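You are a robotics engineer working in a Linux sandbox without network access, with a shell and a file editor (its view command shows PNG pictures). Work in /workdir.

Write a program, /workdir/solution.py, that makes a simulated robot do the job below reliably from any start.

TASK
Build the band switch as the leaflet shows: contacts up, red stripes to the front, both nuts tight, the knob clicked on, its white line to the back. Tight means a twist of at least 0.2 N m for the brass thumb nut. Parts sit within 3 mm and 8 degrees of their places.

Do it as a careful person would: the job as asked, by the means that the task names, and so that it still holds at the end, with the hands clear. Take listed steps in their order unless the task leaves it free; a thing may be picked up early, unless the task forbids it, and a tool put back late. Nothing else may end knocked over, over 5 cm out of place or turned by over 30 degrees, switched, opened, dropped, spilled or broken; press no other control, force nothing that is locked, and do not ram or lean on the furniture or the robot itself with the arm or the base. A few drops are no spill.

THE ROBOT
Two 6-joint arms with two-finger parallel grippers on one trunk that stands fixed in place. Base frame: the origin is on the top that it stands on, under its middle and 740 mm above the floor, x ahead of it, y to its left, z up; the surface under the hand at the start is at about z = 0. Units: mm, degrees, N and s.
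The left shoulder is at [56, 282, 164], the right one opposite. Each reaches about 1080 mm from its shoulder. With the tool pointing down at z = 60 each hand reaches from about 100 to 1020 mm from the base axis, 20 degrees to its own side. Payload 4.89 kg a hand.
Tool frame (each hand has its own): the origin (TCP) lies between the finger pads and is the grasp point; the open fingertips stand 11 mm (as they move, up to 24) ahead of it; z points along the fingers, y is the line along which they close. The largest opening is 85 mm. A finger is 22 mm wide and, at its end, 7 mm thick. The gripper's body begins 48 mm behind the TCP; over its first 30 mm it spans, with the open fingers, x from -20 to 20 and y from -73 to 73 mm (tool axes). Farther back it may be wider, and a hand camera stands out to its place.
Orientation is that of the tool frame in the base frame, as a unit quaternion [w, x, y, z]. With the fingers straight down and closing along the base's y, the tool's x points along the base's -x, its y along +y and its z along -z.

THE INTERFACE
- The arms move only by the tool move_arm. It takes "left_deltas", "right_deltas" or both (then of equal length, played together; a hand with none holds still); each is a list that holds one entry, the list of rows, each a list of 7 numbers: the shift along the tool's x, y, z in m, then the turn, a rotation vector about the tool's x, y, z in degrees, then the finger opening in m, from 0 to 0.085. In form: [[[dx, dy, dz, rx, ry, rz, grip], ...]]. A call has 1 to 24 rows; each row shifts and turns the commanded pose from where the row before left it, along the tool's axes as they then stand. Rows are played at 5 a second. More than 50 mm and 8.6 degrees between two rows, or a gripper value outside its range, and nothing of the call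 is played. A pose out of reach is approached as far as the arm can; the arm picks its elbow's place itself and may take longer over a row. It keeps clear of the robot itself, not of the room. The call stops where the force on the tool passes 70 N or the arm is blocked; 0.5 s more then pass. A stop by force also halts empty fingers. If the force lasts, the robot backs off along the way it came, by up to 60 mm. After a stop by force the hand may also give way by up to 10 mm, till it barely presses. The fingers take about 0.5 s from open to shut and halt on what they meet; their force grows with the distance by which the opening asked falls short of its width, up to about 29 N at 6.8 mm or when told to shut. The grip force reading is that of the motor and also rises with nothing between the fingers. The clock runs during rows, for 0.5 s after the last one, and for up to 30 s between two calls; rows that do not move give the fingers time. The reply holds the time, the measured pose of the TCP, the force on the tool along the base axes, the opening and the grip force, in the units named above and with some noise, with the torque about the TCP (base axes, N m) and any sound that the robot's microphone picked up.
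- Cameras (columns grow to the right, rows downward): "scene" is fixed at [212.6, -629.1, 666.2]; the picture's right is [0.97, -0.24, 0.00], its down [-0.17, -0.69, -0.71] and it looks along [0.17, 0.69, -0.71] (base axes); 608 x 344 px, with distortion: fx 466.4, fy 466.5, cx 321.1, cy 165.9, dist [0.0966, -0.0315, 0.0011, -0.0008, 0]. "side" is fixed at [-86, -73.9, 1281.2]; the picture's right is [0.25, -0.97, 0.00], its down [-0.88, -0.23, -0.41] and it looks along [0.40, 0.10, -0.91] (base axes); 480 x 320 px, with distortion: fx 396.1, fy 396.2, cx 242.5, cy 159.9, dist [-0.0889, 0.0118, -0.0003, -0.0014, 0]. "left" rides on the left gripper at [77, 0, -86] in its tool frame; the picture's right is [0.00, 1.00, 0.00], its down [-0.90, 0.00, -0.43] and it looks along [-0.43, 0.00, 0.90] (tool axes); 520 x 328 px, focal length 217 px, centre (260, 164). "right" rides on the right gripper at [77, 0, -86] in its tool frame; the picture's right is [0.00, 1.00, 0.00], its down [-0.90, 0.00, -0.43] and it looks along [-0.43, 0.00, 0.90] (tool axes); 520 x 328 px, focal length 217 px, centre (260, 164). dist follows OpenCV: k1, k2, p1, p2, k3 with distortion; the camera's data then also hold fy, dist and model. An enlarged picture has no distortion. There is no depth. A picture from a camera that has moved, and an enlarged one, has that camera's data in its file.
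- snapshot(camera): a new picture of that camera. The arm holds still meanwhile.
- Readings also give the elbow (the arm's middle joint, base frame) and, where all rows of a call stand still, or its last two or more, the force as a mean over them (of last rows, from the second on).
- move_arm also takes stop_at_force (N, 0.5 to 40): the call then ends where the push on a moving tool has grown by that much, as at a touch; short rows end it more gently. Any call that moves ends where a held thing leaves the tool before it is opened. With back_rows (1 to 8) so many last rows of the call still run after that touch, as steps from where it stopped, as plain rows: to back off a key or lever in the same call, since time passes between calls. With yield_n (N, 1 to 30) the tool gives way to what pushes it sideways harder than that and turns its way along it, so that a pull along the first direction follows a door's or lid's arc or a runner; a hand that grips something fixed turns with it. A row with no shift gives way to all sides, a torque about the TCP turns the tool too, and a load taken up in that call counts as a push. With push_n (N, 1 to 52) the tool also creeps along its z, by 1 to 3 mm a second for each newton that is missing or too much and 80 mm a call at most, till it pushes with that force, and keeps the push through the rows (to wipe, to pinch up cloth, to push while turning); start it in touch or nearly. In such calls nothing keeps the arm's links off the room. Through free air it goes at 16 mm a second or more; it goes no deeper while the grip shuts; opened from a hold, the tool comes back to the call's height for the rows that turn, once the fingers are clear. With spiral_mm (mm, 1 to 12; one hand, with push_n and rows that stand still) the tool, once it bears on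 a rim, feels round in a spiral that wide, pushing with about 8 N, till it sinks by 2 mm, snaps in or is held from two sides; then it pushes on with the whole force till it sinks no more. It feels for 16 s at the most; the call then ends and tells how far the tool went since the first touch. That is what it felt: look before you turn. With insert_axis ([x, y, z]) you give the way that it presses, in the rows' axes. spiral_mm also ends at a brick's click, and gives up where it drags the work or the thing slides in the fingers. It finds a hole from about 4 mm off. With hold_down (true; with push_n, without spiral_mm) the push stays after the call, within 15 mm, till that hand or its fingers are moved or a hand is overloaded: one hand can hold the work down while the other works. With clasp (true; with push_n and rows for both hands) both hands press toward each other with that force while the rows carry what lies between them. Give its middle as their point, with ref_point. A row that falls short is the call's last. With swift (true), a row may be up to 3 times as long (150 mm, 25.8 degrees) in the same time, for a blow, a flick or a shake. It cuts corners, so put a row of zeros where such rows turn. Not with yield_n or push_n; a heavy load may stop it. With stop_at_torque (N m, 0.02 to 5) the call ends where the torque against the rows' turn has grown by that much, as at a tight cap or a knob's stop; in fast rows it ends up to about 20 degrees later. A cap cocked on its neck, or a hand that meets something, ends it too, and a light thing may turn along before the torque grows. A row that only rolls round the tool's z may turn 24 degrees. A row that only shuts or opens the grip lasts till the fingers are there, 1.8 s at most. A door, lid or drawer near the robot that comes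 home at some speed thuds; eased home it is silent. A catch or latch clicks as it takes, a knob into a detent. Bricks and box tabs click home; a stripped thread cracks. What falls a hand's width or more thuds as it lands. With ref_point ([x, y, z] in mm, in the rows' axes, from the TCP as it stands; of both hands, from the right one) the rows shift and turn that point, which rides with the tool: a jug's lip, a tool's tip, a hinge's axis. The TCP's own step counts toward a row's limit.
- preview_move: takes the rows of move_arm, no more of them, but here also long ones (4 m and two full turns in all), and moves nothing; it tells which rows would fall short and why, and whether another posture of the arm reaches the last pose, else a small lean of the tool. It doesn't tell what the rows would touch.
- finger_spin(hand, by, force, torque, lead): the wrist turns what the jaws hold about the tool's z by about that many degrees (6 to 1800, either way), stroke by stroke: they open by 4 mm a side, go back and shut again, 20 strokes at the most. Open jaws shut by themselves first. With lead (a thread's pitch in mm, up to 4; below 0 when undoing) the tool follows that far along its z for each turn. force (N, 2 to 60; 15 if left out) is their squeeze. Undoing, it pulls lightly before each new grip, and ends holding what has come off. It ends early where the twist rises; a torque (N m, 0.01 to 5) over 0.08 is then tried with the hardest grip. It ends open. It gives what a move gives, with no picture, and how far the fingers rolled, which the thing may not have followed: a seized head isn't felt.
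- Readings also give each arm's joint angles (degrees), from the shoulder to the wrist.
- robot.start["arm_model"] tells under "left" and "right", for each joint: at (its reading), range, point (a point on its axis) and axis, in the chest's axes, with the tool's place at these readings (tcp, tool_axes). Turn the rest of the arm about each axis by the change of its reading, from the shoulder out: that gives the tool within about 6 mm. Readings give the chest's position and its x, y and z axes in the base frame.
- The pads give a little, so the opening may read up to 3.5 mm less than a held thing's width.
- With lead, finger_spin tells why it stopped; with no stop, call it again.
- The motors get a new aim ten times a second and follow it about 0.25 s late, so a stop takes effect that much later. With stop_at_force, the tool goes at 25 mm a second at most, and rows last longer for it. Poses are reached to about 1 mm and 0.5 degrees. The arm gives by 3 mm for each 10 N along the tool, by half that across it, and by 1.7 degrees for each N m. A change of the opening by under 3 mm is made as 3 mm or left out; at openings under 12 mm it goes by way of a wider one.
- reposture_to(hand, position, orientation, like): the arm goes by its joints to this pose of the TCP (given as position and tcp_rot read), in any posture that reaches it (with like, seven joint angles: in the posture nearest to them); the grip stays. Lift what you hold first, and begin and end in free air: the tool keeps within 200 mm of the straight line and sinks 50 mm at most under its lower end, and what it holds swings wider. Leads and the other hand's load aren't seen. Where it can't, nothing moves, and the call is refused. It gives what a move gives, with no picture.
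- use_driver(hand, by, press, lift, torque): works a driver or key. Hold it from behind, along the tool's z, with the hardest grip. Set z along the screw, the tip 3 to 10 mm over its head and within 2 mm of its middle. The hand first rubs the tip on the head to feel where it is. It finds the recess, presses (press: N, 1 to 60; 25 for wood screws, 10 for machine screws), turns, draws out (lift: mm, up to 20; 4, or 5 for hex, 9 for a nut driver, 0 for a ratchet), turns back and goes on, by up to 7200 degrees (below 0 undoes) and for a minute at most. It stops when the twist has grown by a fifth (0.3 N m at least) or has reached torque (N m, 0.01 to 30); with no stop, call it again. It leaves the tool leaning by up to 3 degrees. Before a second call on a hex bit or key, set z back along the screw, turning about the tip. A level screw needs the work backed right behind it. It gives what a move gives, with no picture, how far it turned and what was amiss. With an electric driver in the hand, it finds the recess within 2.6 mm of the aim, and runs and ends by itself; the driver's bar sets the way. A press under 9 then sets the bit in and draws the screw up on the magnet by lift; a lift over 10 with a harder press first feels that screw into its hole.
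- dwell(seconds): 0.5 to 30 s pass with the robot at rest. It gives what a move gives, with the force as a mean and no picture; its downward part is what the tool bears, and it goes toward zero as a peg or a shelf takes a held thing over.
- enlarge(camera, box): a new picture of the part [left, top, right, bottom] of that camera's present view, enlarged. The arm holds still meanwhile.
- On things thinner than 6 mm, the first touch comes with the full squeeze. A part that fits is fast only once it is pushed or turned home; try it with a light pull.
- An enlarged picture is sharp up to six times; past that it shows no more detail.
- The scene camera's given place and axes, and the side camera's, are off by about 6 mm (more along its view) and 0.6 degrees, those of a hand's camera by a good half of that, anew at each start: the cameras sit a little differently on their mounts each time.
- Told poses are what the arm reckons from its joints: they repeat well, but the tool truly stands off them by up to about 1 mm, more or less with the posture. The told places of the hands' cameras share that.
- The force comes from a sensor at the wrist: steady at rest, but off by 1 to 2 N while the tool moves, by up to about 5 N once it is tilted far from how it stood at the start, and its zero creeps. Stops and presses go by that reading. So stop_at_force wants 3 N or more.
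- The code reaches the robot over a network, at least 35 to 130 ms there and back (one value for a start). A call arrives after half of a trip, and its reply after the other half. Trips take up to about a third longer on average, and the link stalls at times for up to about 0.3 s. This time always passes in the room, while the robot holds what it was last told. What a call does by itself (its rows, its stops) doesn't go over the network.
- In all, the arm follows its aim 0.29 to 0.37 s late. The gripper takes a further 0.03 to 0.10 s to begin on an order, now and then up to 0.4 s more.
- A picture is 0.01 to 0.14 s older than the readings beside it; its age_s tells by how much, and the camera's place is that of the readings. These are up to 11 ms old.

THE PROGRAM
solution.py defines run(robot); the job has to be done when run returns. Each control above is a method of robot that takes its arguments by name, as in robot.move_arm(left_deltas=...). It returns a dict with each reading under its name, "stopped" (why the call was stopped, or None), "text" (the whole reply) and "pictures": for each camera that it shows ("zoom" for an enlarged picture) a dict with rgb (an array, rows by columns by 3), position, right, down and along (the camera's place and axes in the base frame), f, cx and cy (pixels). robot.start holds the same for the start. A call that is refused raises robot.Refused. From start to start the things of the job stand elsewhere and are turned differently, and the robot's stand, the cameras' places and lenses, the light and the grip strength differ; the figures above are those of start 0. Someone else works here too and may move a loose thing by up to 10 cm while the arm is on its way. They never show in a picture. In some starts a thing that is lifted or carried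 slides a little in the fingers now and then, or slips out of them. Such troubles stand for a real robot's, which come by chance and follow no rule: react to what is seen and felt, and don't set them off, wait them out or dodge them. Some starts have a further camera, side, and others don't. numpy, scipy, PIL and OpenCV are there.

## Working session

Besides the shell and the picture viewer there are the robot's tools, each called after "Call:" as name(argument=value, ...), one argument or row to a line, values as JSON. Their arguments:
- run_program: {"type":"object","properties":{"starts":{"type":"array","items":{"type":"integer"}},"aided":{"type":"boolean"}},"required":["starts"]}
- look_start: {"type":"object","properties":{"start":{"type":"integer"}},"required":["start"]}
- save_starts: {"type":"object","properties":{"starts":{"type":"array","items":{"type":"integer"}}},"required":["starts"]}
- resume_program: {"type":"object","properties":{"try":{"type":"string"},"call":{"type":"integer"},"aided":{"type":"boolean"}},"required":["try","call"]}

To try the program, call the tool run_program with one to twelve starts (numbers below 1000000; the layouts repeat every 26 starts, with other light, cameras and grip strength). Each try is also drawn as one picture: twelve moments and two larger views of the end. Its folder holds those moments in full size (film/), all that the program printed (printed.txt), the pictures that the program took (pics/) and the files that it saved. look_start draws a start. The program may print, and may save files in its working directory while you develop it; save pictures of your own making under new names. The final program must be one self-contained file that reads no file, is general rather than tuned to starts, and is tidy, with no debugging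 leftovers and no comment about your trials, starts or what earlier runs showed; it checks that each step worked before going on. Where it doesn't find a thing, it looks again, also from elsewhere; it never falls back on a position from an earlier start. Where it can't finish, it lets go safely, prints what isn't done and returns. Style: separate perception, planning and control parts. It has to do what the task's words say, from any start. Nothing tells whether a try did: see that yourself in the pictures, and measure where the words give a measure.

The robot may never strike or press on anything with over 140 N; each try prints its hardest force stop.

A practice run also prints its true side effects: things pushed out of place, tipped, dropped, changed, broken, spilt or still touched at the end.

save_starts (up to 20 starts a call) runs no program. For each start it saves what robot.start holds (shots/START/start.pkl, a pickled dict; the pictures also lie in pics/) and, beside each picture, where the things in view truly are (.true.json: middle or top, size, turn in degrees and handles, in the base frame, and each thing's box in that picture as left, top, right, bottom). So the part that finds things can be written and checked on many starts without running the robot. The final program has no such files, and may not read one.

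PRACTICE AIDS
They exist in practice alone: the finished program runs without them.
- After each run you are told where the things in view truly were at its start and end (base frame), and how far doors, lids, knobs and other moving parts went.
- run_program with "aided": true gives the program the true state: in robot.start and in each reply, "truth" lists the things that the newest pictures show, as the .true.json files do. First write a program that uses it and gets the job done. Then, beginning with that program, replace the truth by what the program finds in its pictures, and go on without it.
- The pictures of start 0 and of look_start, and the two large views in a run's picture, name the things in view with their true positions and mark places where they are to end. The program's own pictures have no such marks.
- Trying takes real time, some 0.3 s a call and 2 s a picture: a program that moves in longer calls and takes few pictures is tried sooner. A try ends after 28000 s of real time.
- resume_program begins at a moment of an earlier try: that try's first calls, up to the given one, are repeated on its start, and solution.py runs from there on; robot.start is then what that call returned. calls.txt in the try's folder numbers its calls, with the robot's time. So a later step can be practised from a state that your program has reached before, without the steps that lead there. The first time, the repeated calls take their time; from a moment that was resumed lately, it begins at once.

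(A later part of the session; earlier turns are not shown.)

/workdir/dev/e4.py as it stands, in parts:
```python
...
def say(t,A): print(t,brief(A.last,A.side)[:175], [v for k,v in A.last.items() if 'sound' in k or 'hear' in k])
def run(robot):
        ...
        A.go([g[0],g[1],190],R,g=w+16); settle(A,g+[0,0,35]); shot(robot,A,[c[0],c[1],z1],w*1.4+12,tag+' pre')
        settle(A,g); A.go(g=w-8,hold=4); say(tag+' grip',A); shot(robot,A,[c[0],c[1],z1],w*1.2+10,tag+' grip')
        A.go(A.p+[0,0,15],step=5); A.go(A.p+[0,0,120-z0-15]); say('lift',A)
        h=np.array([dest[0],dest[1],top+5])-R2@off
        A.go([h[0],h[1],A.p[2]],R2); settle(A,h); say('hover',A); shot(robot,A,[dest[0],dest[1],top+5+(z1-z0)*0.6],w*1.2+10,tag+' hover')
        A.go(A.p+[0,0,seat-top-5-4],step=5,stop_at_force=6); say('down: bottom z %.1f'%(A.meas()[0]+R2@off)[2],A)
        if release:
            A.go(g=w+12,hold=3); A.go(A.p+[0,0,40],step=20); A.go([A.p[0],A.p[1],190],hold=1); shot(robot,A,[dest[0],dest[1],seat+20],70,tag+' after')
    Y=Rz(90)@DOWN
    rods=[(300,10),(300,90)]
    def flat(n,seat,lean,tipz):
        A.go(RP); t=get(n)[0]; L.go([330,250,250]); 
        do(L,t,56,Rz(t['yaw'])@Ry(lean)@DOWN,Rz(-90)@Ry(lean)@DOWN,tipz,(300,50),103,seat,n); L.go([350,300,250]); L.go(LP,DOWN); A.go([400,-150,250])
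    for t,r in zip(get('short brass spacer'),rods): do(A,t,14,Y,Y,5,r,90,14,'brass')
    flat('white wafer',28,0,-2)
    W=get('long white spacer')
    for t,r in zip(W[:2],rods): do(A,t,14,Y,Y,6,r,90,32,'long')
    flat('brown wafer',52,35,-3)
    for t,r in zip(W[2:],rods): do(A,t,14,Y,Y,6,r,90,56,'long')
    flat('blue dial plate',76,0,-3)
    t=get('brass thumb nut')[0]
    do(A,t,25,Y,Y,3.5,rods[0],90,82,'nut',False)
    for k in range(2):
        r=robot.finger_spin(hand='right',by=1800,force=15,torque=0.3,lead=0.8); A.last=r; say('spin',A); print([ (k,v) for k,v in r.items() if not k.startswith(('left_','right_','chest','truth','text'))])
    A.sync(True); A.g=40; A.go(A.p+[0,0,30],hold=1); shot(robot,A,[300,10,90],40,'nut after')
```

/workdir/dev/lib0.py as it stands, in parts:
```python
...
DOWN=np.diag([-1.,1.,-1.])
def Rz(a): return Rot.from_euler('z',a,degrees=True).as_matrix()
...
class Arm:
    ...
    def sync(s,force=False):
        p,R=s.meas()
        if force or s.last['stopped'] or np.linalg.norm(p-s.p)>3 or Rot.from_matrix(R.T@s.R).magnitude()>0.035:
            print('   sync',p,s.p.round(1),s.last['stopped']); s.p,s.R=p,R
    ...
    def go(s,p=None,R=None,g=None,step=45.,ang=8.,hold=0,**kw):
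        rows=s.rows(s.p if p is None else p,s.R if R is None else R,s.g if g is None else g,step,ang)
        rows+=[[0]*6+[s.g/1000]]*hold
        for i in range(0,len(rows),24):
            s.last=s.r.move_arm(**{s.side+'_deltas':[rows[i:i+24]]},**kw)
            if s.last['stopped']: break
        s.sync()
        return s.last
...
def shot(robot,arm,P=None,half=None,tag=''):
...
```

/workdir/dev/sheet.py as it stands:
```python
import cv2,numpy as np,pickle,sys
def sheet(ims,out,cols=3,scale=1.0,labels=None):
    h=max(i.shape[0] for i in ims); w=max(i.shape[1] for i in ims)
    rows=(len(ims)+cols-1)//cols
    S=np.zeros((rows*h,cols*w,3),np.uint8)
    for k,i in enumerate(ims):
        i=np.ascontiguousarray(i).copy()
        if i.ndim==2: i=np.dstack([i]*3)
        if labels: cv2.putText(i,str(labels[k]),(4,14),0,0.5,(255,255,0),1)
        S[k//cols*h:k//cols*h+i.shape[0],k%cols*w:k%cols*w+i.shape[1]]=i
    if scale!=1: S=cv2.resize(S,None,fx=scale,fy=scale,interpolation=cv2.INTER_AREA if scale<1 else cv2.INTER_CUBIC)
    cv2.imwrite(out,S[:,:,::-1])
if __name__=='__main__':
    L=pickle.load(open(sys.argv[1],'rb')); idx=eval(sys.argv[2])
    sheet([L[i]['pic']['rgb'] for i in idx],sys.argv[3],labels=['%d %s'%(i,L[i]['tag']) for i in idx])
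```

Call:
run_program(
  starts=[0],
  aided=true,
)

```text
start 0: the program ran to its end; ended at 450 s after 236 calls; force stops 0; side effects: none; picture: runs/009_start0/film.png
truly, at the start (base frame, mm): white wafer middle [337.0, 236.0, 21.0], turned -72.0 degrees; brown wafer middle [253.0, 209.0, 21.0], turned -72.0 degrees; blue dial plate middle [421.0, 262.0, 20.0], turned -72.0 degrees; long white spacer middle [428.0, -124.0, 18.0], turned -74.0 degrees; short brass spacer middle [441.0, -172.0, 15.0], turned -74.0 degrees; long white spacer middle [454.0, -220.0, 18.0], turned -74.0 degrees; long white spacer middle [375.0, -139.0, 18.0], turned -74.0 degrees; short brass spacer middle [388.0, -187.0, 15.0], turned -74.0 degrees; long white spacer middle [401.0, -235.0, 18.0], turned -74.0 degrees; brass thumb nut middle [408.0, -52.0, 7.0], turned -73.0 degrees; brass thumb nut middle [220.0, -93.0, 7.0], turned -88.0 degrees; pointer knob middle [222.0, -163.0, 11.0], turned -104.0 degrees; peg board middle [414.0, -180.0, 9.0], turned -74.0 degrees; leaflet middle [634.0, 50.0, 133.0], turned -90.0 degrees; switch part carton middle [670.0, 520.0, 35.0], turned -85.0 degrees; wafer rest middle [337.0, 236.0, 9.0], turned -72.0 degrees
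truly, at the end (base frame, mm): white wafer middle [301.0, 49.0, 30.0], turned -90.0 degrees; brown wafer middle [301.0, 50.0, 55.0], turned -91.0 degrees; blue dial plate middle [301.0, 49.0, 79.0], turned -90.0 degrees; long white spacer middle [301.0, 9.0, 43.0], turned -69.0 degrees; short brass spacer middle [300.0, 10.0, 21.0], turned -66.0 degrees; long white spacer middle [300.0, 89.0, 43.0], turned -55.0 degrees; long white spacer middle [301.0, 9.0, 68.0], turned -70.0 degrees; long white spacer middle [301.0, 89.0, 68.0], turned -67.0 degrees; brass thumb nut middle [301.0, 9.0, 88.0], turned -88.0 degrees; brass thumb nut middle [220.0, -93.0, 7.0], turned -88.0 degrees; pointer knob middle [222.0, -163.0, 11.0], turned -104.0 degrees; switch frame middle [301.0, 49.0, 55.0], turned -90.0 degrees; peg board middle [414.0, -180.0, 9.0], turned -75.0 degrees; wafer rest middle [337.0, 236.0, 9.0], turned -72.0 degrees; leaflet middle [634.0, 50.0, 133.0], turned -90.0 degrees; switch part carton middle [670.0, 520.0, 35.0], turned -85.0 degrees
ow lies on the row's line, as far along as the tool got
down: bottom z 89.0 t 251.8 p [300.4, 90.4, 119.3] q [-0.002, 0.708, -0.706, -0.001] F [1.1, 0.1, 0.7] T [-0.02, 0.16, 0.01] gap 13.3 gf 29.1 stop stopped in row 3 (right hand): the force on the  []
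   sync [ 396.6 -330.2  280.1] [ 400. -330.  280.] None
blue dial plate grip t 273.7 p [420.4, 261.4, 33.9] q [0.004, 0.589, 0.808, 0.0] F [0.3, 0.3, -0.1] T [-0.05, 0.05, 0.01] gap 56.1 gf 28.7 stop None []
lift t 276.2 p [420.0, 261.5, 136.3] q [0.004, 0.589, 0.808, 0.0] F [-0.1, 0.7, -1.6] T [-0.09, 0.01, 0.0] gap 56.1 gf 28.9 stop None []
hover t 282.2 p [300.3, 50.2, 124.5] q [0.004, 0.708, 0.706, 0.0] F [0.5, -0.1, -0.5] T [0.01, 0.08, 0.01] gap 56.1 gf 28.6 stop None []
   sync [300.5  49.9  93.6] [300.5  49.2  88.8] stopped in row 8 (left hand): the force on the tool changed by as much as was asked; the commanded pose now lies on the row's line, as far along as the tool got
down: bottom z 77.0 t 284.8 p [300.5, 49.9, 93.6] q [0.004, 0.708, 0.706, 0.0] F [0.1, -0.6, 1.0] T [0.08, 0.06, 0.02] gap 56.1 gf 28.5 stop stopped in row 8 (left hand): the force on the tool ch []
nut grip t 307.8 p [407.5, -51.8, 28.0] q [0.002, 0.708, -0.706, 0.001] F [1.4, 0.3, 0.8] T [-0.04, 0.18, 0.01] gap 23.5 gf 28.8 stop None []
lift t 310.5 p [407.5, -51.1, 147.9] q [-0.002, -0.707, 0.707, -0.001] F [1.6, 0.7, 0.5] T [-0.1, 0.21, 0.0] gap 23.5 gf 28.1 stop None []
hover t 315.9 p [299.7, 10.9, 121.7] q [-0.002, -0.707, 0.707, -0.001] F [1.2, 0.2, 0.8] T [-0.04, 0.16, 0.02] gap 23.5 gf 28.1 stop None []
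   sync [300.1  10.6 116.9] [299.1  11.  107. ] stopped in row 4 (right hand): the force on the tool changed by as much as was asked; the commanded pose now lies on the row's line, as far along as the tool got
down: bottom z 89.6 t 317.3 p [300.1, 10.6, 116.9] q [0.002, 0.708, -0.706, 0.001] F [0.4, -0.1, 0.4] T [-0.1, 0.06, 0.01] gap 23.5 gf 28.2 stop stopped in row 4 (right hand): the force on the to []
spin t 380.5 p [299.6, 9.7, 114.8] q [-0.004, 0.823, 0.569, -0.003] F [0.9, 0.2, 0.9] T [-0.03, 0.13, 0.03] gap 36.0 gf 0.1 stop None []
[('stopped', None), ('time', 380.5), ('fingers rolled', 1100.0), ('strokes', 7), ('pictures', {})]
spin t 448.5 p [300.6, 10.1, 111.4] q [0.003, 0.824, 0.566, 0.002] F [0.3, 0.1, 1.1] T [-0.01, 0.05, 0.02] gap 36.0 gf 0.1 stop None []
[('stopped', None), ('time', 448.5), ('fingers rolled', 1080.0), ('strokes', 7), ('pictures', {})]
   sync [300.6  10.1 111.4] [300.1  10.6 116.9] None
```

```bash
cd /workdir; grep -v '  sync' runs/009_start0/printed.txt | cut -c1-600
```

```text
brass grip t 18.6 p [440.9, -172.6, 37.2] q [-0.001, 0.708, -0.706, 0.0] F [0.5, 0.5, 0.9] T [-0.06, 0.06, 0.02] gap 13.3 gf 18.4 stop None []
lift t 21.4 p [440.7, -172.8, 149.8] q [-0.001, 0.708, -0.706, 0.0] F [0.0, 0.3, 0.4] T [-0.05, 0.0, -0.01] gap 13.3 gf 18.4 stop None []
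hover t 27.5 p [300.1, 9.3, 124.4] q [-0.001, 0.708, -0.706, 0.0] F [0.5, 0.2, 0.0] T [-0.02, 0.07, 0.0] gap 13.3 gf 18.2 stop None []
down: bottom z 13.8 t 31.9 p [300.1, 10.0, 43.1] q [-0.001, 0.708, -0.706, 0.0] F [0.2, 0.2, 1.3] T [-0.03, -0.01, 0.01] gap 13.3 gf 18.0 stop stopped in row 17 (right hand): the force on the too []
brass grip t 48.4 p [388.0, -186.5, 36.9] q [-0.001, 0.708, -0.706, 0.001] F [0.7, -0.3, 0.9] T [0.04, 0.08, 0.01] gap 12.9 gf 28.5 stop None []
lift t 51.0 p [387.4, -186.4, 149.2] q [-0.001, 0.708, -0.706, 0.001] F [0.3, 0.2, 0.1] T [-0.06, 0.03, -0.01] gap 12.9 gf 29.2 stop None []
hover t 57.2 p [299.6, 89.9, 124.0] q [-0.001, 0.708, -0.706, 0.001] F [0.4, 0.1, 0.9] T [-0.03, 0.05, 0.01] gap 12.9 gf 29.1 stop None []
down: bottom z 13.6 t 61.6 p [299.8, 90.2, 42.9] q [-0.001, 0.708, -0.706, 0.001] F [0.9, 0.6, 1.5] T [-0.06, 0.12, 0.02] gap 12.9 gf 28.3 stop stopped in row 17 (right hand): the force on the to []
white wafer grip t 81.4 p [337.0, 235.8, 35.4] q [-0.001, 0.588, 0.809, 0.0] F [0.4, 0.5, -0.2] T [-0.08, 0.05, 0.0] gap 56.1 gf 29.0 stop None []
lift t 83.9 p [336.8, 236.8, 137.3] q [-0.001, 0.588, 0.809, 0.0] F [0.1, 0.0, -1.1] T [0.0, 0.03, -0.01] gap 56.1 gf 28.6 stop None []
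hover t 89.6 p [300.5, 50.5, 126.0] q [0.0, 0.707, 0.707, 0.0] F [0.2, -0.1, -0.7] T [0.02, 0.03, 0.01] gap 56.1 gf 28.4 stop None []
down: bottom z 36.9 t 93.7 p [300.5, 50.1, 54.5] q [0.0, 0.707, 0.708, 0.0] F [-0.2, 0.1, 1.0] T [0.05, 0.02, 0.03] gap 56.1 gf 27.7 stop stopped in row 17 (left hand): the force on the tool chan []
long grip t 116.4 p [428.0, -124.3, 38.6] q [-0.001, 0.708, -0.706, 0.001] F [0.2, 0.2, 1.0] T [-0.02, 0.05, 0.01] gap 13.3 gf 29.0 stop None []
lift t 119.2 p [427.8, -124.2, 150.2] q [0.0, 0.708, -0.706, 0.001] F [1.1, 0.3, 0.0] T [-0.04, 0.15, 0.0] gap 13.3 gf 28.5 stop None []
hover t 125.1 p [299.6, 9.4, 125.0] q [0.0, 0.708, -0.706, 0.001] F [0.4, 0.8, 1.2] T [-0.12, 0.07, 0.02] gap 13.3 gf 29.2 stop None []
down: bottom z 33.3 t 128.8 p [300.6, 9.4, 63.6] q [-0.001, 0.708, -0.706, 0.001] F [0.9, 0.1, 2.3] T [0.0, 0.09, 0.02] gap 13.3 gf 28.6 stop stopped in row 14 (right hand): the force on the tool []
long grip t 145.6 p [454.8, -220.2, 38.9] q [-0.002, -0.705, 0.71, 0.001] F [0.8, -0.7, 1.3] T [0.09, 0.11, 0.01] gap 13.3 gf 28.7 stop None []
lift t 148.3 p [454.2, -220.2, 150.4] q [-0.001, -0.705, 0.71, 0.001] F [0.4, -0.4, 0.7] T [0.04, 0.05, -0.01] gap 13.3 gf 28.4 stop None []
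hover t 154.8 p [300.0, 90.2, 125.8] q [-0.001, -0.705, 0.71, 0.001] F [1.2, 0.2, 1.4] T [-0.03, 0.16, 0.02] gap 13.3 gf 28.6 stop None []
down: bottom z 76.9 t 156.7 p [299.9, 90.3, 107.2] q [-0.002, -0.705, 0.71, 0.001] F [1.1, 0.3, 0.9] T [-0.05, 0.16, 0.01] gap 13.3 gf 28.3 stop stopped in row 6 (right hand): the force on the to []
brown wafer grip t 178.8 p [256.5, 198.3, 31.0] q [-0.243, 0.56, 0.771, 0.18] F [-1.6, -2.5, -0.2] T [0.31, -0.15, -0.16] gap 56.1 gf 28.3 stop None []
lift t 181.5 p [256.7, 198.8, 133.3] q [-0.245, 0.561, 0.77, 0.177] F [-1.2, -2.3, -0.9] T [0.3, -0.11, -0.13] gap 56.1 gf 28.3 stop None []
hover t 187.0 p [299.9, 38.5, 121.6] q [-0.215, 0.674, 0.674, 0.213] F [-1.7, -2.6, -1.1] T [0.35, -0.17, -0.13] gap 56.1 gf 28.5 stop None []
down: bottom z 52.8 t 190.4 p [300.2, 38.3, 65.9] q [-0.216, 0.673, 0.674, 0.213] F [-1.5, -3.2, 0.5] T [0.44, -0.16, -0.08] gap 56.1 gf 28.3 stop stopped in row 12 (left hand): the force on the  []
long grip t 213.3 p [375.1, -139.2, 38.1] q [0.001, 0.708, -0.706, 0.001] F [0.8, 0.5, 0.7] T [-0.07, 0.11, 0.01] gap 13.3 gf 28.7 stop None []
lift t 216.0 p [374.2, -139.7, 150.5] q [0.001, 0.707, -0.707, 0.001] F [0.8, 0.3, 0.4] T [-0.05, 0.12, -0.01] gap 13.3 gf 28.7 stop None []
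hover t 221.6 p [299.7, 10.9, 125.4] q [0.001, 0.708, -0.706, 0.001] F [1.0, 0.4, 1.2] T [-0.05, 0.14, 0.03] gap 13.3 gf 28.4 stop None []
down: bottom z 57.8 t 224.3 p [299.5, 10.2, 88.1] q [0.001, 0.708, -0.706, 0.001] F [0.2, 0.0, 2.5] T [-0.02, 0.0, 0.01] gap 13.3 gf 29.1 stop stopped in row 9 (right hand): the force on the tool []
long grip t 241.2 p [400.4, -235.4, 38.5] q [-0.002, 0.708, -0.706, -0.001] F [1.2, 0.6, 0.6] T [-0.08, 0.17, 0.01] gap 13.3 gf 29.3 stop None []
lift t 243.9 p [400.4, -235.5, 150.2] q [-0.002, 0.707, -0.707, -0.001] F [0.6, 0.2, 0.6] T [-0.03, 0.09, 0.01] gap 13.3 gf 28.6 stop None []
hover t 250.4 p [300.3, 90.7, 126.3] q [-0.002, 0.708, -0.706, -0.001] F [0.5, 0.7, 1.2] T [-0.09, 0.06, 0.01] gap 13.3 gf 28.7 stop None []
down: bottom z 89.0 t 251.8 p [300.4, 90.4, 119.3] q [-0.002, 0.708, -0.706, -0.001] F [1.1, 0.1, 0.7] T [-0.02, 0.16, 0.01] gap 13.3 gf 29.1 stop stopped in row 3 (right hand): the force on the  []
blue dial plate grip t 273.7 p [420.4, 261.4, 33.9] q [0.004, 0.589, 0.808, 0.0] F [0.3, 0.3, -0.1] T [-0.05, 0.05, 0.01] gap 56.1 gf 28.7 stop None []
lift t 276.2 p [420.0, 261.5, 136.3] q [0.004, 0.589, 0.808, 0.0] F [-0.1, 0.7, -1.6] T [-0.09, 0.01, 0.0] gap 56.1 gf 28.9 stop None []
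hover t 282.2 p [300.3, 50.2, 124.5] q [0.004, 0.708, 0.706, 0.0] F [0.5, -0.1, -0.5] T [0.01, 0.08, 0.01] gap 56.1 gf 28.6 stop None []
down: bottom z 77.0 t 284.8 p [300.5, 49.9, 93.6] q [0.004, 0.708, 0.706, 0.0] F [0.1, -0.6, 1.0] T [0.08, 0.06, 0.02] gap 56.1 gf 28.5 stop stopped in row 8 (left hand): the force on the tool ch []
nut grip t 307.8 p [407.5, -51.8, 28.0] q [0.002, 0.708, -0.706, 0.001] F [1.4, 0.3, 0.8] T [-0.04, 0.18, 0.01] gap 23.5 gf 28.8 stop None []
lift t 310.5 p [407.5, -51.1, 147.9] q [-0.002, -0.707, 0.707, -0.001] F [1.6, 0.7, 0.5] T [-0.1, 0.21, 0.0] gap 23.5 gf 28.1 stop None []
hover t 315.9 p [299.7, 10.9, 121.7] q [-0.002, -0.707, 0.707, -0.001] F [1.2, 0.2, 0.8] T [-0.04, 0.16, 0.02] gap 23.5 gf 28.1 stop None []
down: bottom z 89.6 t 317.3 p [300.1, 10.6, 116.9] q [0.002, 0.708, -0.706, 0.001] F [0.4, -0.1, 0.4] T [-0.1, 0.06, 0.01] gap 23.5 gf 28.2 stop stopped in row 4 (right hand): the force on the to []
spin t 380.5 p [299.6, 9.7, 114.8] q [-0.004, 0.823, 0.569, -0.003] F [0.9, 0.2, 0.9] T [-0.03, 0.13, 0.03] gap 36.0 gf 0.1 stop None []
[('stopped', None), ('time', 380.5), ('fingers rolled', 1100.0), ('strokes', 7), ('pictures', {})]
spin t 448.5 p [300.6, 10.1, 111.4] q [0.003, 0.824, 0.566, 0.002] F [0.3, 0.1, 1.1] T [-0.01, 0.05, 0.02] gap 36.0 gf 0.1 stop None []
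[('stopped', None), ('time', 448.5), ('fingers rolled', 1080.0), ('strokes', 7), ('pictures', {})]
```

```bash
cd /workdir; python3 dev/sheet.py runs/009_start0/log.pkl "[0,1,2,8,9,10,11,17,18,20,21,22]" pics/a.png; python3 dev/sheet.py runs/009_start0/log.pkl "[30,31,32,33,34,35,36,37,38,39]" pics/b.png; tail -32 runs/009_start0/calls.txt | tr '\n' ';'; ls -la --time-style=full-iso runs/009_start0/ | head
```

```text
205 282.2 s move_arm;206 282.3 s enlarge;207 284.8 s move_arm;208 286.4 s move_arm;209 287.5 s move_arm;210 288.8 s move_arm;211 288.9 s enlarge;212 290.8 s move_arm;213 293.9 s move_arm;214 295.7 s move_arm;215 297.0 s move_arm;216 298.9 s move_arm;217 300.1 s move_arm;218 301.4 s move_arm;219 301.5 s enlarge;220 303.0 s move_arm;221 304.4 s move_arm;222 305.7 s move_arm;223 307.8 s move_arm;224 307.9 s enlarge;225 309.2 s move_arm;226 310.5 s move_arm;227 311.8 s move_arm;228 313.3 s move_arm;229 314.6 s move_arm;230 315.9 s move_arm;231 315.9 s enlarge;232 317.3 s move_arm;233 380.5 s finger_spin;234 448.5 s finger_spin;235 449.6 s move_arm;236 449.7 s enlarge;total 21704
drwxr-xr-x 4 agent agent     4096 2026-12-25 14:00:43.941374431 +0000 .
drwxr-xr-x 9 agent agent     4096 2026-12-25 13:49:18.465345519 +0000 ..
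-rw-r--r-- 1 agent agent     4741 1970-01-01 00:00:00.000000000 +0000 calls.txt
drwxr-xr-x 2 agent agent     4096 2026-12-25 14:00:43.917374430 +0000 film
-rw-r--r-- 1 agent agent  1415240 1970-01-01 00:00:00.000000000 +0000 film.png
-rw-r--r-- 1 agent agent 20762541 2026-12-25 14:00:21.545373487 +0000 log.pkl
drwxr-xr-x 2 agent agent     4096 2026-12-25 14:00:21.526631954 +0000 pics
-rw-r--r-- 1 agent agent     8909 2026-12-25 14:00:18.950638152 +0000 printed.txt
-rw-r--r-- 1 agent agent     6142 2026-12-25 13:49:18.472560462 +0000 solution.py
```

View /workdir/pics/a.png

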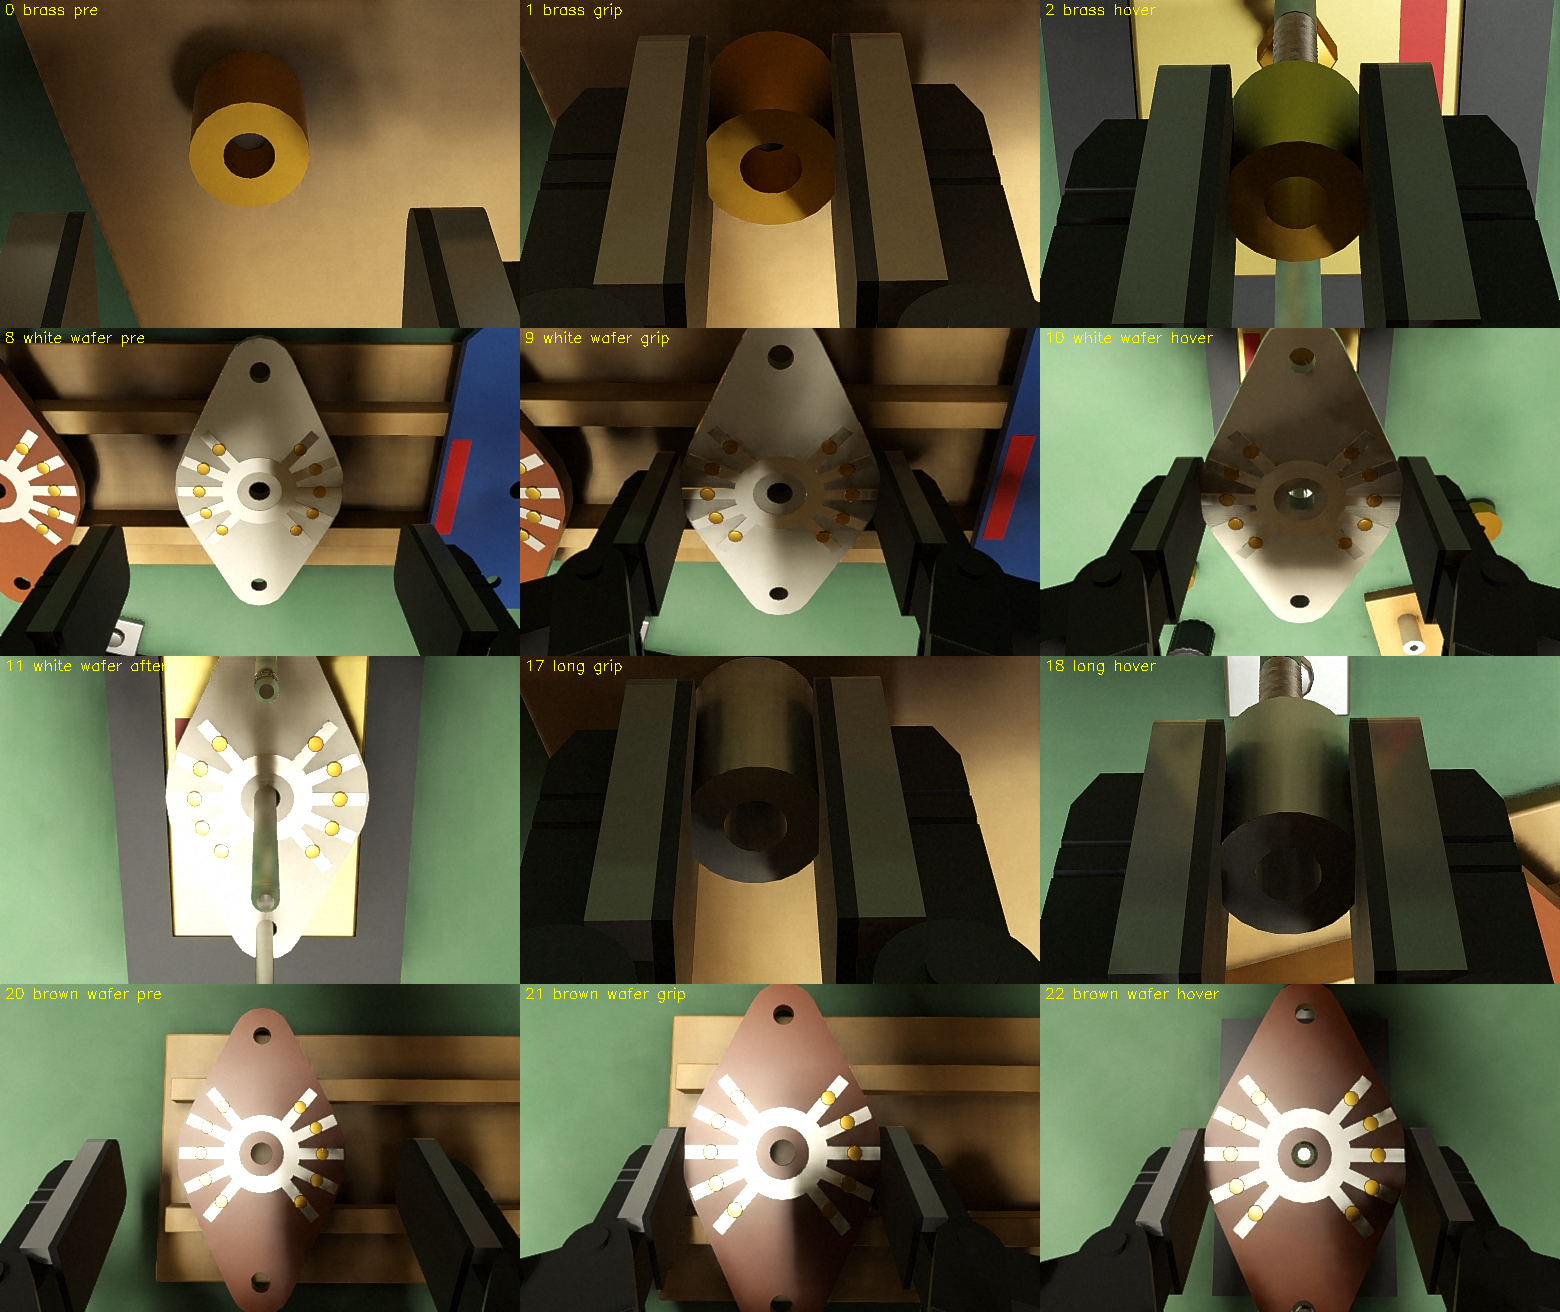

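View /workdir/pics/b.png

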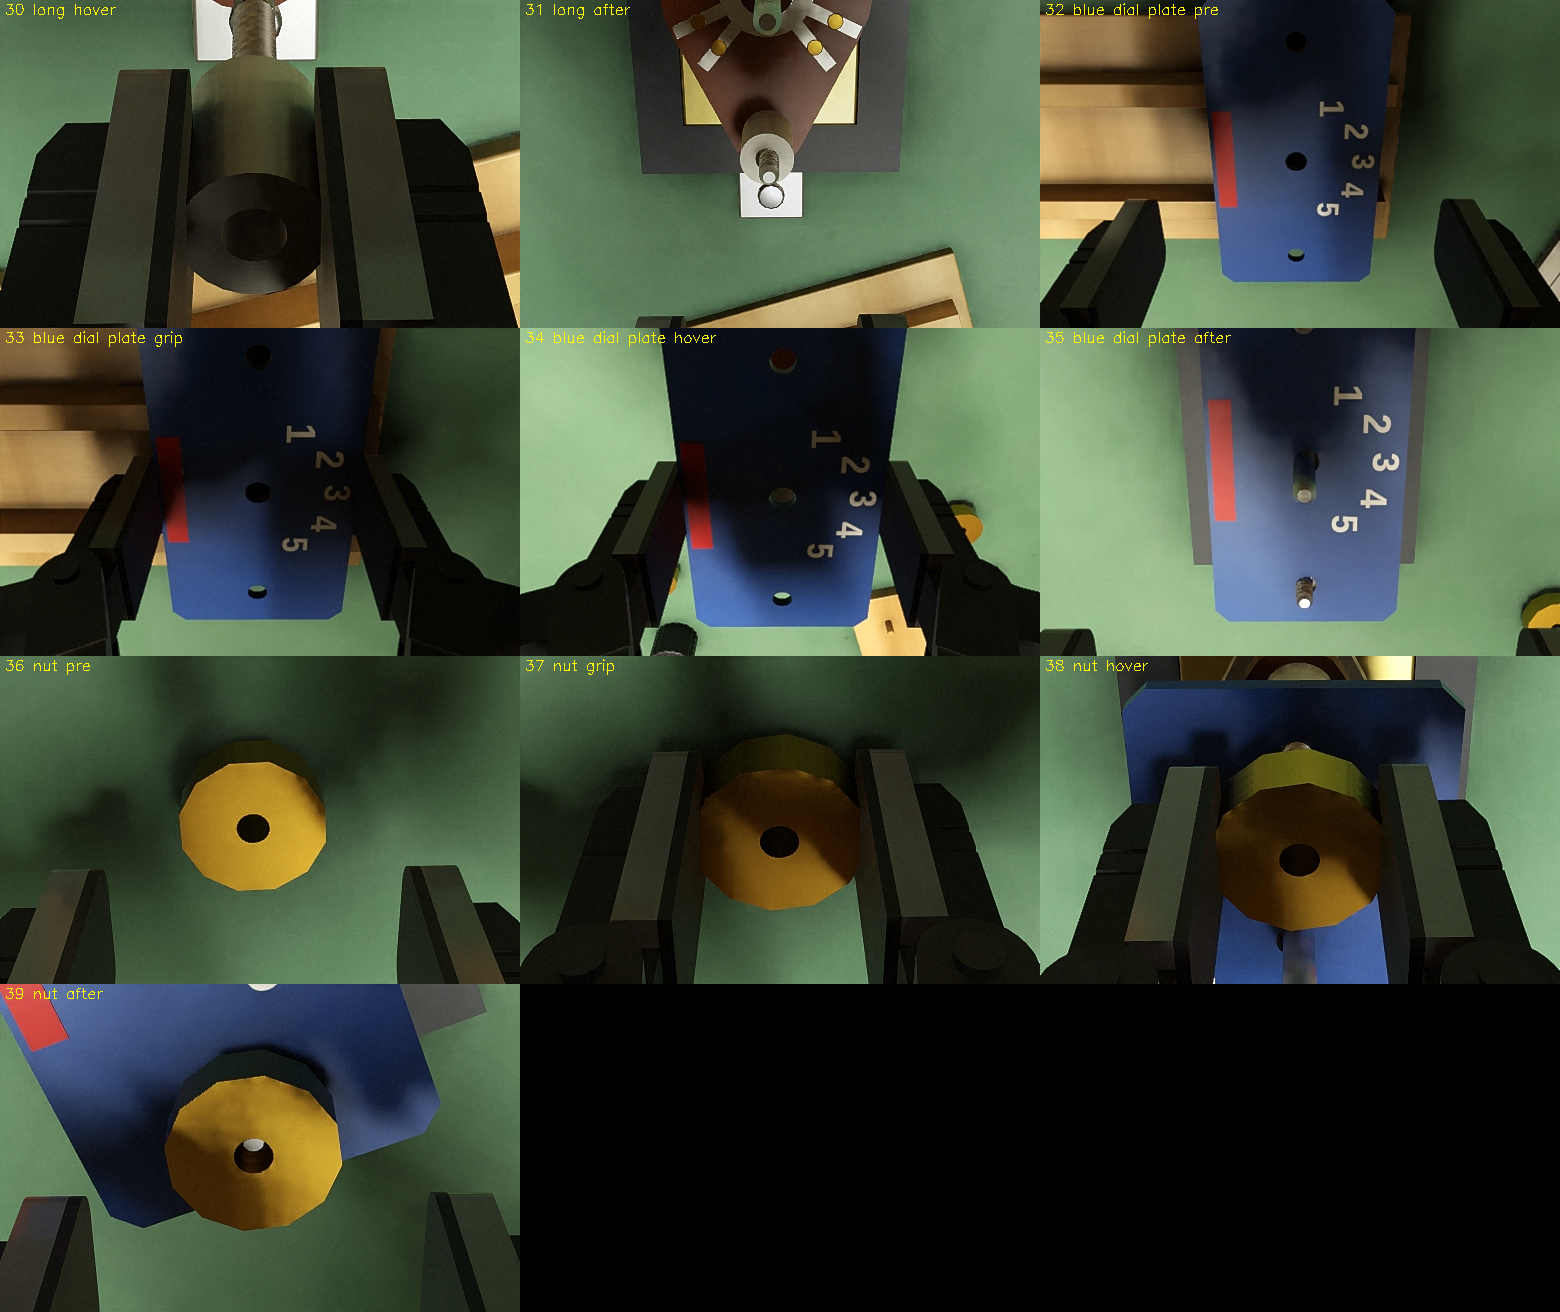

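```bash
cd /workdir; python3 - <<'E'
s=open('dev/e4.py').read()
head=s[:s.index('def run')]
do=s[s.index('    def do('):s.index('    Y=Rz(90)@DOWN')]
open('dev/e5.py','w').write(head+'''
def extra(r): return [(k,v) for k,v in r.items() if not k.startswith(('left_','right_','chest','truth','text','pictures'))]
def run(robot):
    r=robot.dwell(seconds=0.5); robot.start=r
    L=Arm(robot,'left');A=Arm(robot,'right')
'''+do+'''
    Y=Rz(90)@DOWN
    def tr():
        r=robot.snapshot(camera='scene'); T=r['truth']; T=T['things'] if isinstance(T,dict) else T
        print([{k:v for k,v in t.items() if k not in ('box','size')} for t in T if 'nut' in t['name'] or 'knob' in t['name'] or 'frame' in t['name']])
    tr()
    A.go([300.6,9.5,111],g=36,hold=2)
    for k in range(3):
        r=robot.finger_spin(hand='right',by=1800,force=15,torque=0.3,lead=0.8); A.last=r; say('spin',A); print(extra(r)); print(r['text'][:50],r['text'][-400:]); tr()
        if r['stopped'] or r['fingers rolled']<900: break
    A.sync(True); A.g=40; A.go(A.p+[0,0,50],hold=1); A.go([300,-50,190],Y)
    # knob first trial
    t=dict(centre=[222,-163,11],foot_top_z=[0,22])
    do(A,t,29.5,Rz(76)@DOWN,Y,8,(300.6,49.5),103,70,'knob',False)
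    print(extra(A.last))
    for k in range(8):
        r=A.go(A.p+[0,0,-1.5],hold=2,stop_at_force=40); say('push',A); print(extra(r))
        if r['right_contact_force'][2]>30: break
    tr()
    A.sync(True)
    for k in range(3):
        r=A.go(A.p+[0,0,1.5],hold=2,stop_at_force=40); say('pull',A); print(extra(r))
    tr()
    A.go(g=42,hold=3); A.go(A.p+[0,0,40],hold=2); shot(robot,A,[300,50,100],70,'knob after'); tr()
''')
E
cat dev/lib0.py dev/e5.py > solution.py
```

```text
(no output)
```

Call:
resume_program(
  try="009_start0",
  call=235,
  aided=true,
)

```text
start 0: the program ran to its end; ended at 524 s after 38 calls; force stops 0; side effects: none; picture: runs/010_start0/film.png
truly, at the start (base frame, mm): white wafer middle [337.0, 236.0, 21.0], turned -72.0 degrees; brown wafer middle [253.0, 209.0, 21.0], turned -72.0 degrees; blue dial plate middle [421.0, 262.0, 20.0], turned -72.0 degrees; long white spacer middle [428.0, -124.0, 18.0], turned -74.0 degrees; short brass spacer middle [441.0, -172.0, 15.0], turned -74.0 degrees; long white spacer middle [454.0, -220.0, 18.0], turned -74.0 degrees; long white spacer middle [375.0, -139.0, 18.0], turned -74.0 degrees; short brass spacer middle [388.0, -187.0, 15.0], turned -74.0 degrees; long white spacer middle [401.0, -235.0, 18.0], turned -74.0 degrees; brass thumb nut middle [408.0, -52.0, 7.0], turned -73.0 degrees; brass thumb nut middle [220.0, -93.0, 7.0], turned -88.0 degrees; pointer knob middle [222.0, -163.0, 11.0], turned -104.0 degrees; peg board middle [414.0, -180.0, 9.0], turned -74.0 degrees; leaflet middle [634.0, 50.0, 133.0], turned -90.0 degrees; switch part carton middle [670.0, 520.0, 35.0], turned -85.0 degrees; wafer rest middle [337.0, 236.0, 9.0], turned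 -72.0 degrees
truly, at the end (base frame, mm): white wafer middle [301.0, 49.0, 30.0], turned -90.0 degrees; brown wafer middle [300.0, 49.0, 55.0], turned -90.0 degrees; blue dial plate middle [300.0, 49.0, 79.0], turned -90.0 degrees; long white spacer middle [300.0, 9.0, 43.0], turned -69.0 degrees; short brass spacer middle [300.0, 9.0, 21.0], turned -66.0 degrees; long white spacer middle [300.0, 89.0, 43.0], turned -55.0 degrees; long white spacer middle [301.0, 9.0, 68.0], turned -70.0 degrees; long white spacer middle [300.0, 89.0, 68.0], turned -67.0 degrees; brass thumb nut middle [300.0, 9.0, 87.0], turned 40.0 degrees; brass thumb nut middle [220.0, -93.0, 7.0], turned -88.0 degrees; pointer knob middle [300.0, 50.0, 99.0], turned -91.0 degrees; switch frame middle [300.0, 49.0, 55.0], turned -90.0 degrees; wafer rest middle [337.0, 236.0, 9.0], turned -72.0 degrees; peg board middle [414.0, -180.0, 9.0], turned -75.0 degrees; leaflet middle [634.0, 50.0, 133.0], turned -90.0 degrees; switch part carton middle [670.0, 520.0, 35.0], turned -85.0 degrees
 gap 29.9 gf 28.3 stop None []
[('stopped', None), ('time', 515.3), ("right joints allow a turn about the tool's z of", [210.0, -130.0])]
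push t 516.6 p [300.3, 49.8, 122.2] q [0.0, 0.708, -0.706, 0.001] F [0.7, 0.5, 1.5] T [-0.08, 0.12, 0.03] gap 29.9 gf 28.0 stop None []
[('stopped', None), ('time', 516.6), ("right joints allow a turn about the tool's z of", [210.0, -130.0])]
[{'name': 'brass thumb nut', 'centre': [300.0, 9.0, 87.0], 'yaw': 40.0, 'tilt': 0, 'foot_top_z': [81.0, 94.0]}, {'name': 'brass thumb nut', 'centre': [220.0, -93.0, 7.0], 'yaw': -88.0, 'tilt': 0, 'foot_top_z': [0.0, 13.0]}, {'name': 'pointer knob', 'centre': [300.0, 49.0, 101.0], 'yaw': -90.0, 'tilt': 0, 'foot_top_z': [90.0, 112.0]}, {'name': 'switch frame', 'centre': [300.0, 49.0, 55.0], 'yaw': -90.0, 'tilt': 0, 'foot_top_z': [6.0, 103.0]}]
   sync [300.3  49.8 122.2] [300.6  49.7 121.6] None
pull t 518.0 p [300.3, 49.5, 123.0] q [0.0, 0.708, -0.706, 0.001] F [0.5, 0.2, 1.0] T [-0.02, 0.08, 0.02] gap 29.9 gf 28.5 stop None []
[('stopped', None), ('time', 518.0), ("right joints allow a turn about the tool's z of", [210.0, -130.0])]
pull t 519.3 p [300.4, 49.7, 124.9] q [0.0, 0.708, -0.706, 0.001] F [0.4, 0.6, 1.0] T [-0.08, 0.06, 0.01] gap 29.9 gf 28.3 stop None []
[('stopped', None), ('time', 519.3), ("right joints allow a turn about the tool's z of", [210.0, -130.0])]
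pull t 520.5 p [300.4, 49.6, 126.0] q [0.0, 0.708, -0.706, 0.001] F [0.8, 0.5, 1.0] T [-0.07, 0.12, 0.02] gap 29.9 gf 28.5 stop None []
[('stopped', None), ('time', 520.5), ("right joints allow a turn about the tool's z of", [210.0, -130.0])]
[{'name': 'brass thumb nut', 'centre': [300.0, 9.0, 87.0], 'yaw': 40.0, 'tilt': 0, 'foot_top_z': [81.0, 94.0]}, {'name': 'brass thumb nut', 'centre': [220.0, -93.0, 7.0], 'yaw': -88.0, 'tilt': 0, 'foot_top_z': [0.0, 13.0]}, {'name': 'pointer knob', 'centre': [300.0, 49.0, 105.0], 'yaw': -90.0, 'tilt': 0, 'foot_top_z': [94.0, 116.0]}, {'name': 'switch frame', 'centre': [300.0, 49.0, 55.0], 'yaw': -90.0, 'tilt': 0, 'foot_top_z': [6.0, 103.0]}]
[{'name': 'brass thumb nut', 'centre': [300.0, 9.0, 87.0], 'yaw': 40.0, 'tilt': 0, 'foot_top_z': [81.0, 94.0]}, {'name': 'brass thumb nut', 'centre': [220.0, -93.0, 7.0], 'yaw': -88.0, 'tilt': 0, 'foot_top_z': [0.0, 13.0]}, {'name': 'pointer knob', 'centre': [300.0, 50.0, 99.0], 'yaw': -91.0, 'tilt': 0, 'foot_top_z': [88.0, 110.0]}, {'name': 'switch frame', 'centre': [300.0, 49.0, 55.0], 'yaw': -90.0, 'tilt': 0, 'foot_top_z': [6.0, 103.0]}]
```

```bash
cd /workdir; ls runs; grep -v '  sync' runs/010*/printed.txt | cut -c1-700
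```

```text
002_start1
004_start0
005_start0
006_start0
007_start0
008_start0
009_start0
010_start0
[{'name': 'brass thumb nut', 'centre': [301.0, 9.0, 88.0], 'yaw': -88.0, 'tilt': 0, 'foot_top_z': [81.0, 94.0]}, {'name': 'brass thumb nut', 'centre': [220.0, -93.0, 7.0], 'yaw': -88.0, 'tilt': 0, 'foot_top_z': [0.0, 13.0]}, {'name': 'pointer knob', 'centre': [222.0, -163.0, 11.0], 'yaw': -104.0, 'tilt': 0, 'foot_top_z': [0.0, 22.0]}, {'name': 'switch frame', 'centre': [301.0, 49.0, 55.0], 'yaw': -90.0, 'tilt': 0, 'foot_top_z': [6.0, 103.0]}]
spin t 485.0 p [300.2, 10.3, 111.2] q [0.004, -0.145, 0.989, 0.0] F [0.8, 0.3, 0.8] T [-0.04, 0.13, 0.02] gap 36.0 gf 0.2 stop the twist at the wrist rose to the torque asked for []
[('stopped', 'the twist at the wrist rose to the torque asked for'), ('time', 485.0), ('fingers rolled', 205.0), ('strokes', 4)]
time: 485.0
left_position: [450.8, 448.1, 300.7]
l rce: [0.69, 0.29, 0.83]
right_ft_torque: [-0.04, 0.13, 0.02]
right_finger_gap: 36.0
right_gripper_force: 0.2
right_joint angles: [45.2, 7.7, 0.0, 118.7, 126.8, 90.3, 28.5]
right_elbow: [95.1, -373.9, 584.9]
chest position: [-0.1, -0.0, 164.0]
chest axes: [[1.0, 0.0, 0.0], [0.0, 1.0, 0.0], [0.0, 0.0, 1.0]]
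fingers rolled: 205.0
strokes: 4
stopped: the twist at the wrist rose to the torque asked for
[{'name': 'brass thumb nut', 'centre': [300.0, 10.0, 87.0], 'yaw': 40.0, 'tilt': 0, 'foot_top_z': [81.0, 94.0]}, {'name': 'brass thumb nut', 'centre': [220.0, -93.0, 7.0], 'yaw': -88.0, 'tilt': 0, 'foot_top_z': [0.0, 13.0]}, {'name': 'pointer knob', 'centre': [222.0, -163.0, 11.0], 'yaw': -104.0, 'tilt': 0, 'foot_top_z': [0.0, 22.0]}, {'name': 'switch frame', 'centre': [300.0, 50.0, 55.0], 'yaw': -90.0, 'tilt': 0, 'foot_top_z': [6.0, 103.0]}]
knob grip t 498.7 p [222.5, -162.9, 31.9] q [0.001, -0.617, 0.787, -0.001] F [0.4, 0.6, 1.0] T [-0.09, 0.07, 0.02] gap 29.9 gf 28.9 stop None []
lift t 501.4 p [222.5, -163.0, 152.4] q [0.001, -0.617, 0.787, -0.001] F [0.9, 0.6, 0.4] T [-0.09, 0.14, 0.02] gap 29.9 gf 28.1 stop None []
hover t 504.9 p [300.7, 49.6, 139.7] q [0.001, 0.708, -0.706, 0.002] F [0.5, 0.0, 1.1] T [0.01, 0.07, 0.03] gap 29.9 gf 27.9 stop None []
down: bottom z 102.1 t 506.3 p [300.6, 49.7, 133.6] q [0.001, 0.708, -0.706, 0.002] F [1.0, 0.4, 0.7] T [-0.05, 0.15, 0.01] gap 29.9 gf 28.4 stop stopped in row 3 (right hand): the force on the to []
[('stopped', "stopped in row 3 (right hand): the force on the tool changed by as much as was asked; the commanded pose now lies on the row's line, as far along as the tool got"), ('time', 506.3), ("right joints allow a turn about the tool's z of", [210.0, -130.0]), ('stopped in row 3 (right hand)', "the force on the tool changed by as much as was asked; the commanded pose now lies on the row's line, as far along as the tool got")]
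push t 507.6 p [300.2, 49.4, 131.9] q [0.0, 0.708, -0.706, 0.001] F [0.5, 1.2, 0.6] T [-0.07, 0.05, 0.03] gap 29.9 gf 28.2 stop None []
[('stopped', None), ('time', 507.6), ("right joints allow a turn about the tool's z of", [210.0, -130.0])]
push t 508.9 p [300.4, 49.6, 130.8] q [0.0, 0.708, -0.706, 0.001] F [0.4, 0.2, 0.6] T [-0.01, 0.08, 0.02] gap 29.9 gf 28.3 stop None []
[('stopped', None), ('time', 508.9), ("right joints allow a turn about the tool's z of", [210.0, -130.0])]
push t 510.2 p [300.4, 49.5, 129.9] q [0.0, 0.708, -0.706, 0.001] F [0.6, 0.0, 0.9] T [0.02, 0.1, 0.02] gap 29.9 gf 28.0 stop None []
[('stopped', None), ('time', 510.2), ("right joints allow a turn about the tool's z of", [210.0, -130.0])]
push t 511.5 p [300.3, 49.5, 127.7] q [0.0, 0.708, -0.706, 0.001] F [0.5, 0.5, 1.0] T [-0.06, 0.08, 0.03] gap 29.9 gf 28.7 stop None []
[('stopped', None), ('time', 511.5), ("right joints allow a turn about the tool's z of", [210.0, -130.0])]
push t 512.7 p [300.3, 49.5, 126.3] q [0.0, 0.708, -0.706, 0.001] F [0.7, 0.7, 0.5] T [-0.1, 0.12, 0.03] gap 29.9 gf 28.5 stop None []
[('stopped', None), ('time', 512.7), ("right joints allow a turn about the tool's z of", [210.0, -130.0])]
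push t 514.0 p [300.4, 49.4, 125.5] q [0.0, 0.708, -0.706, 0.001] F [1.1, 0.6, 0.8] T [-0.08, 0.17, 0.03] gap 29.9 gf 28.4 stop None []
[('stopped', None), ('time', 514.0), ("right joints allow a turn about the tool's z of", [210.0, -130.0])]
push t 515.3 p [300.3, 49.5, 123.1] q [0.0, 0.708, -0.706, 0.001] F [0.7, 0.2, 0.9] T [-0.03, 0.11, 0.02] gap 29.9 gf 28.3 stop None []
[('stopped', None), ('time', 515.3), ("right joints allow a turn about the tool's z of", [210.0, -130.0])]
push t 516.6 p [300.3, 49.8, 122.2] q [0.0, 0.708, -0.706, 0.001] F [0.7, 0.5, 1.5] T [-0.08, 0.12, 0.03] gap 29.9 gf 28.0 stop None []
[('stopped', None), ('time', 516.6), ("right joints allow a turn about the tool's z of", [210.0, -130.0])]
[{'name': 'brass thumb nut', 'centre': [300.0, 9.0, 87.0], 'yaw': 40.0, 'tilt': 0, 'foot_top_z': [81.0, 94.0]}, {'name': 'brass thumb nut', 'centre': [220.0, -93.0, 7.0], 'yaw': -88.0, 'tilt': 0, 'foot_top_z': [0.0, 13.0]}, {'name': 'pointer knob', 'centre': [300.0, 49.0, 101.0], 'yaw': -90.0, 'tilt': 0, 'foot_top_z': [90.0, 112.0]}, {'name': 'switch frame', 'centre': [300.0, 49.0, 55.0], 'yaw': -90.0, 'tilt': 0, 'foot_top_z': [6.0, 103.0]}]
pull t 518.0 p [300.3, 49.5, 123.0] q [0.0, 0.708, -0.706, 0.001] F [0.5, 0.2, 1.0] T [-0.02, 0.08, 0.02] gap 29.9 gf 28.5 stop None []
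[('stopped', None), ('time', 518.0), ("right joints allow a turn about the tool's z of", [210.0, -130.0])]
pull t 519.3 p [300.4, 49.7, 124.9] q [0.0, 0.708, -0.706, 0.001] F [0.4, 0.6, 1.0] T [-0.08, 0.06, 0.01] gap 29.9 gf 28.3 stop None []
[('stopped', None), ('time', 519.3), ("right joints allow a turn about the tool's z of", [210.0, -130.0])]
pull t 520.5 p [300.4, 49.6, 126.0] q [0.0, 0.708, -0.706, 0.001] F [0.8, 0.5, 1.0] T [-0.07, 0.12, 0.02] gap 29.9 gf 28.5 stop None []
[('stopped', None), ('time', 520.5), ("right joints allow a turn about the tool's z of", [210.0, -130.0])]
[{'name': 'brass thumb nut', 'centre': [300.0, 9.0, 87.0], 'yaw': 40.0, 'tilt': 0, 'foot_top_z': [81.0, 94.0]}, {'name': 'brass thumb nut', 'centre': [220.0, -93.0, 7.0], 'yaw': -88.0, 'tilt': 0, 'foot_top_z': [0.0, 13.0]}, {'name': 'pointer knob', 'centre': [300.0, 49.0, 105.0], 'yaw': -90.0, 'tilt': 0, 'foot_top_z': [94.0, 116.0]}, {'name': 'switch frame', 'centre': [300.0, 49.0, 55.0], 'yaw': -90.0, 'tilt': 0, 'foot_top_z': [6.0, 103.0]}]
[{'name': 'brass thumb nut', 'centre': [300.0, 9.0, 87.0], 'yaw': 40.0, 'tilt': 0, 'foot_top_z': [81.0, 94.0]}, {'name': 'brass thumb nut', 'centre': [220.0, -93.0, 7.0], 'yaw': -88.0, 'tilt': 0, 'foot_top_z': [0.0, 13.0]}, {'name': 'pointer knob', 'centre': [300.0, 50.0, 99.0], 'yaw': -91.0, 'tilt': 0, 'foot_top_z': [88.0, 110.0]}, {'name': 'switch frame', 'centre': [300.0, 49.0, 55.0], 'yaw': -90.0, 'tilt': 0, 'foot_top_z': [6.0, 103.0]}]
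```

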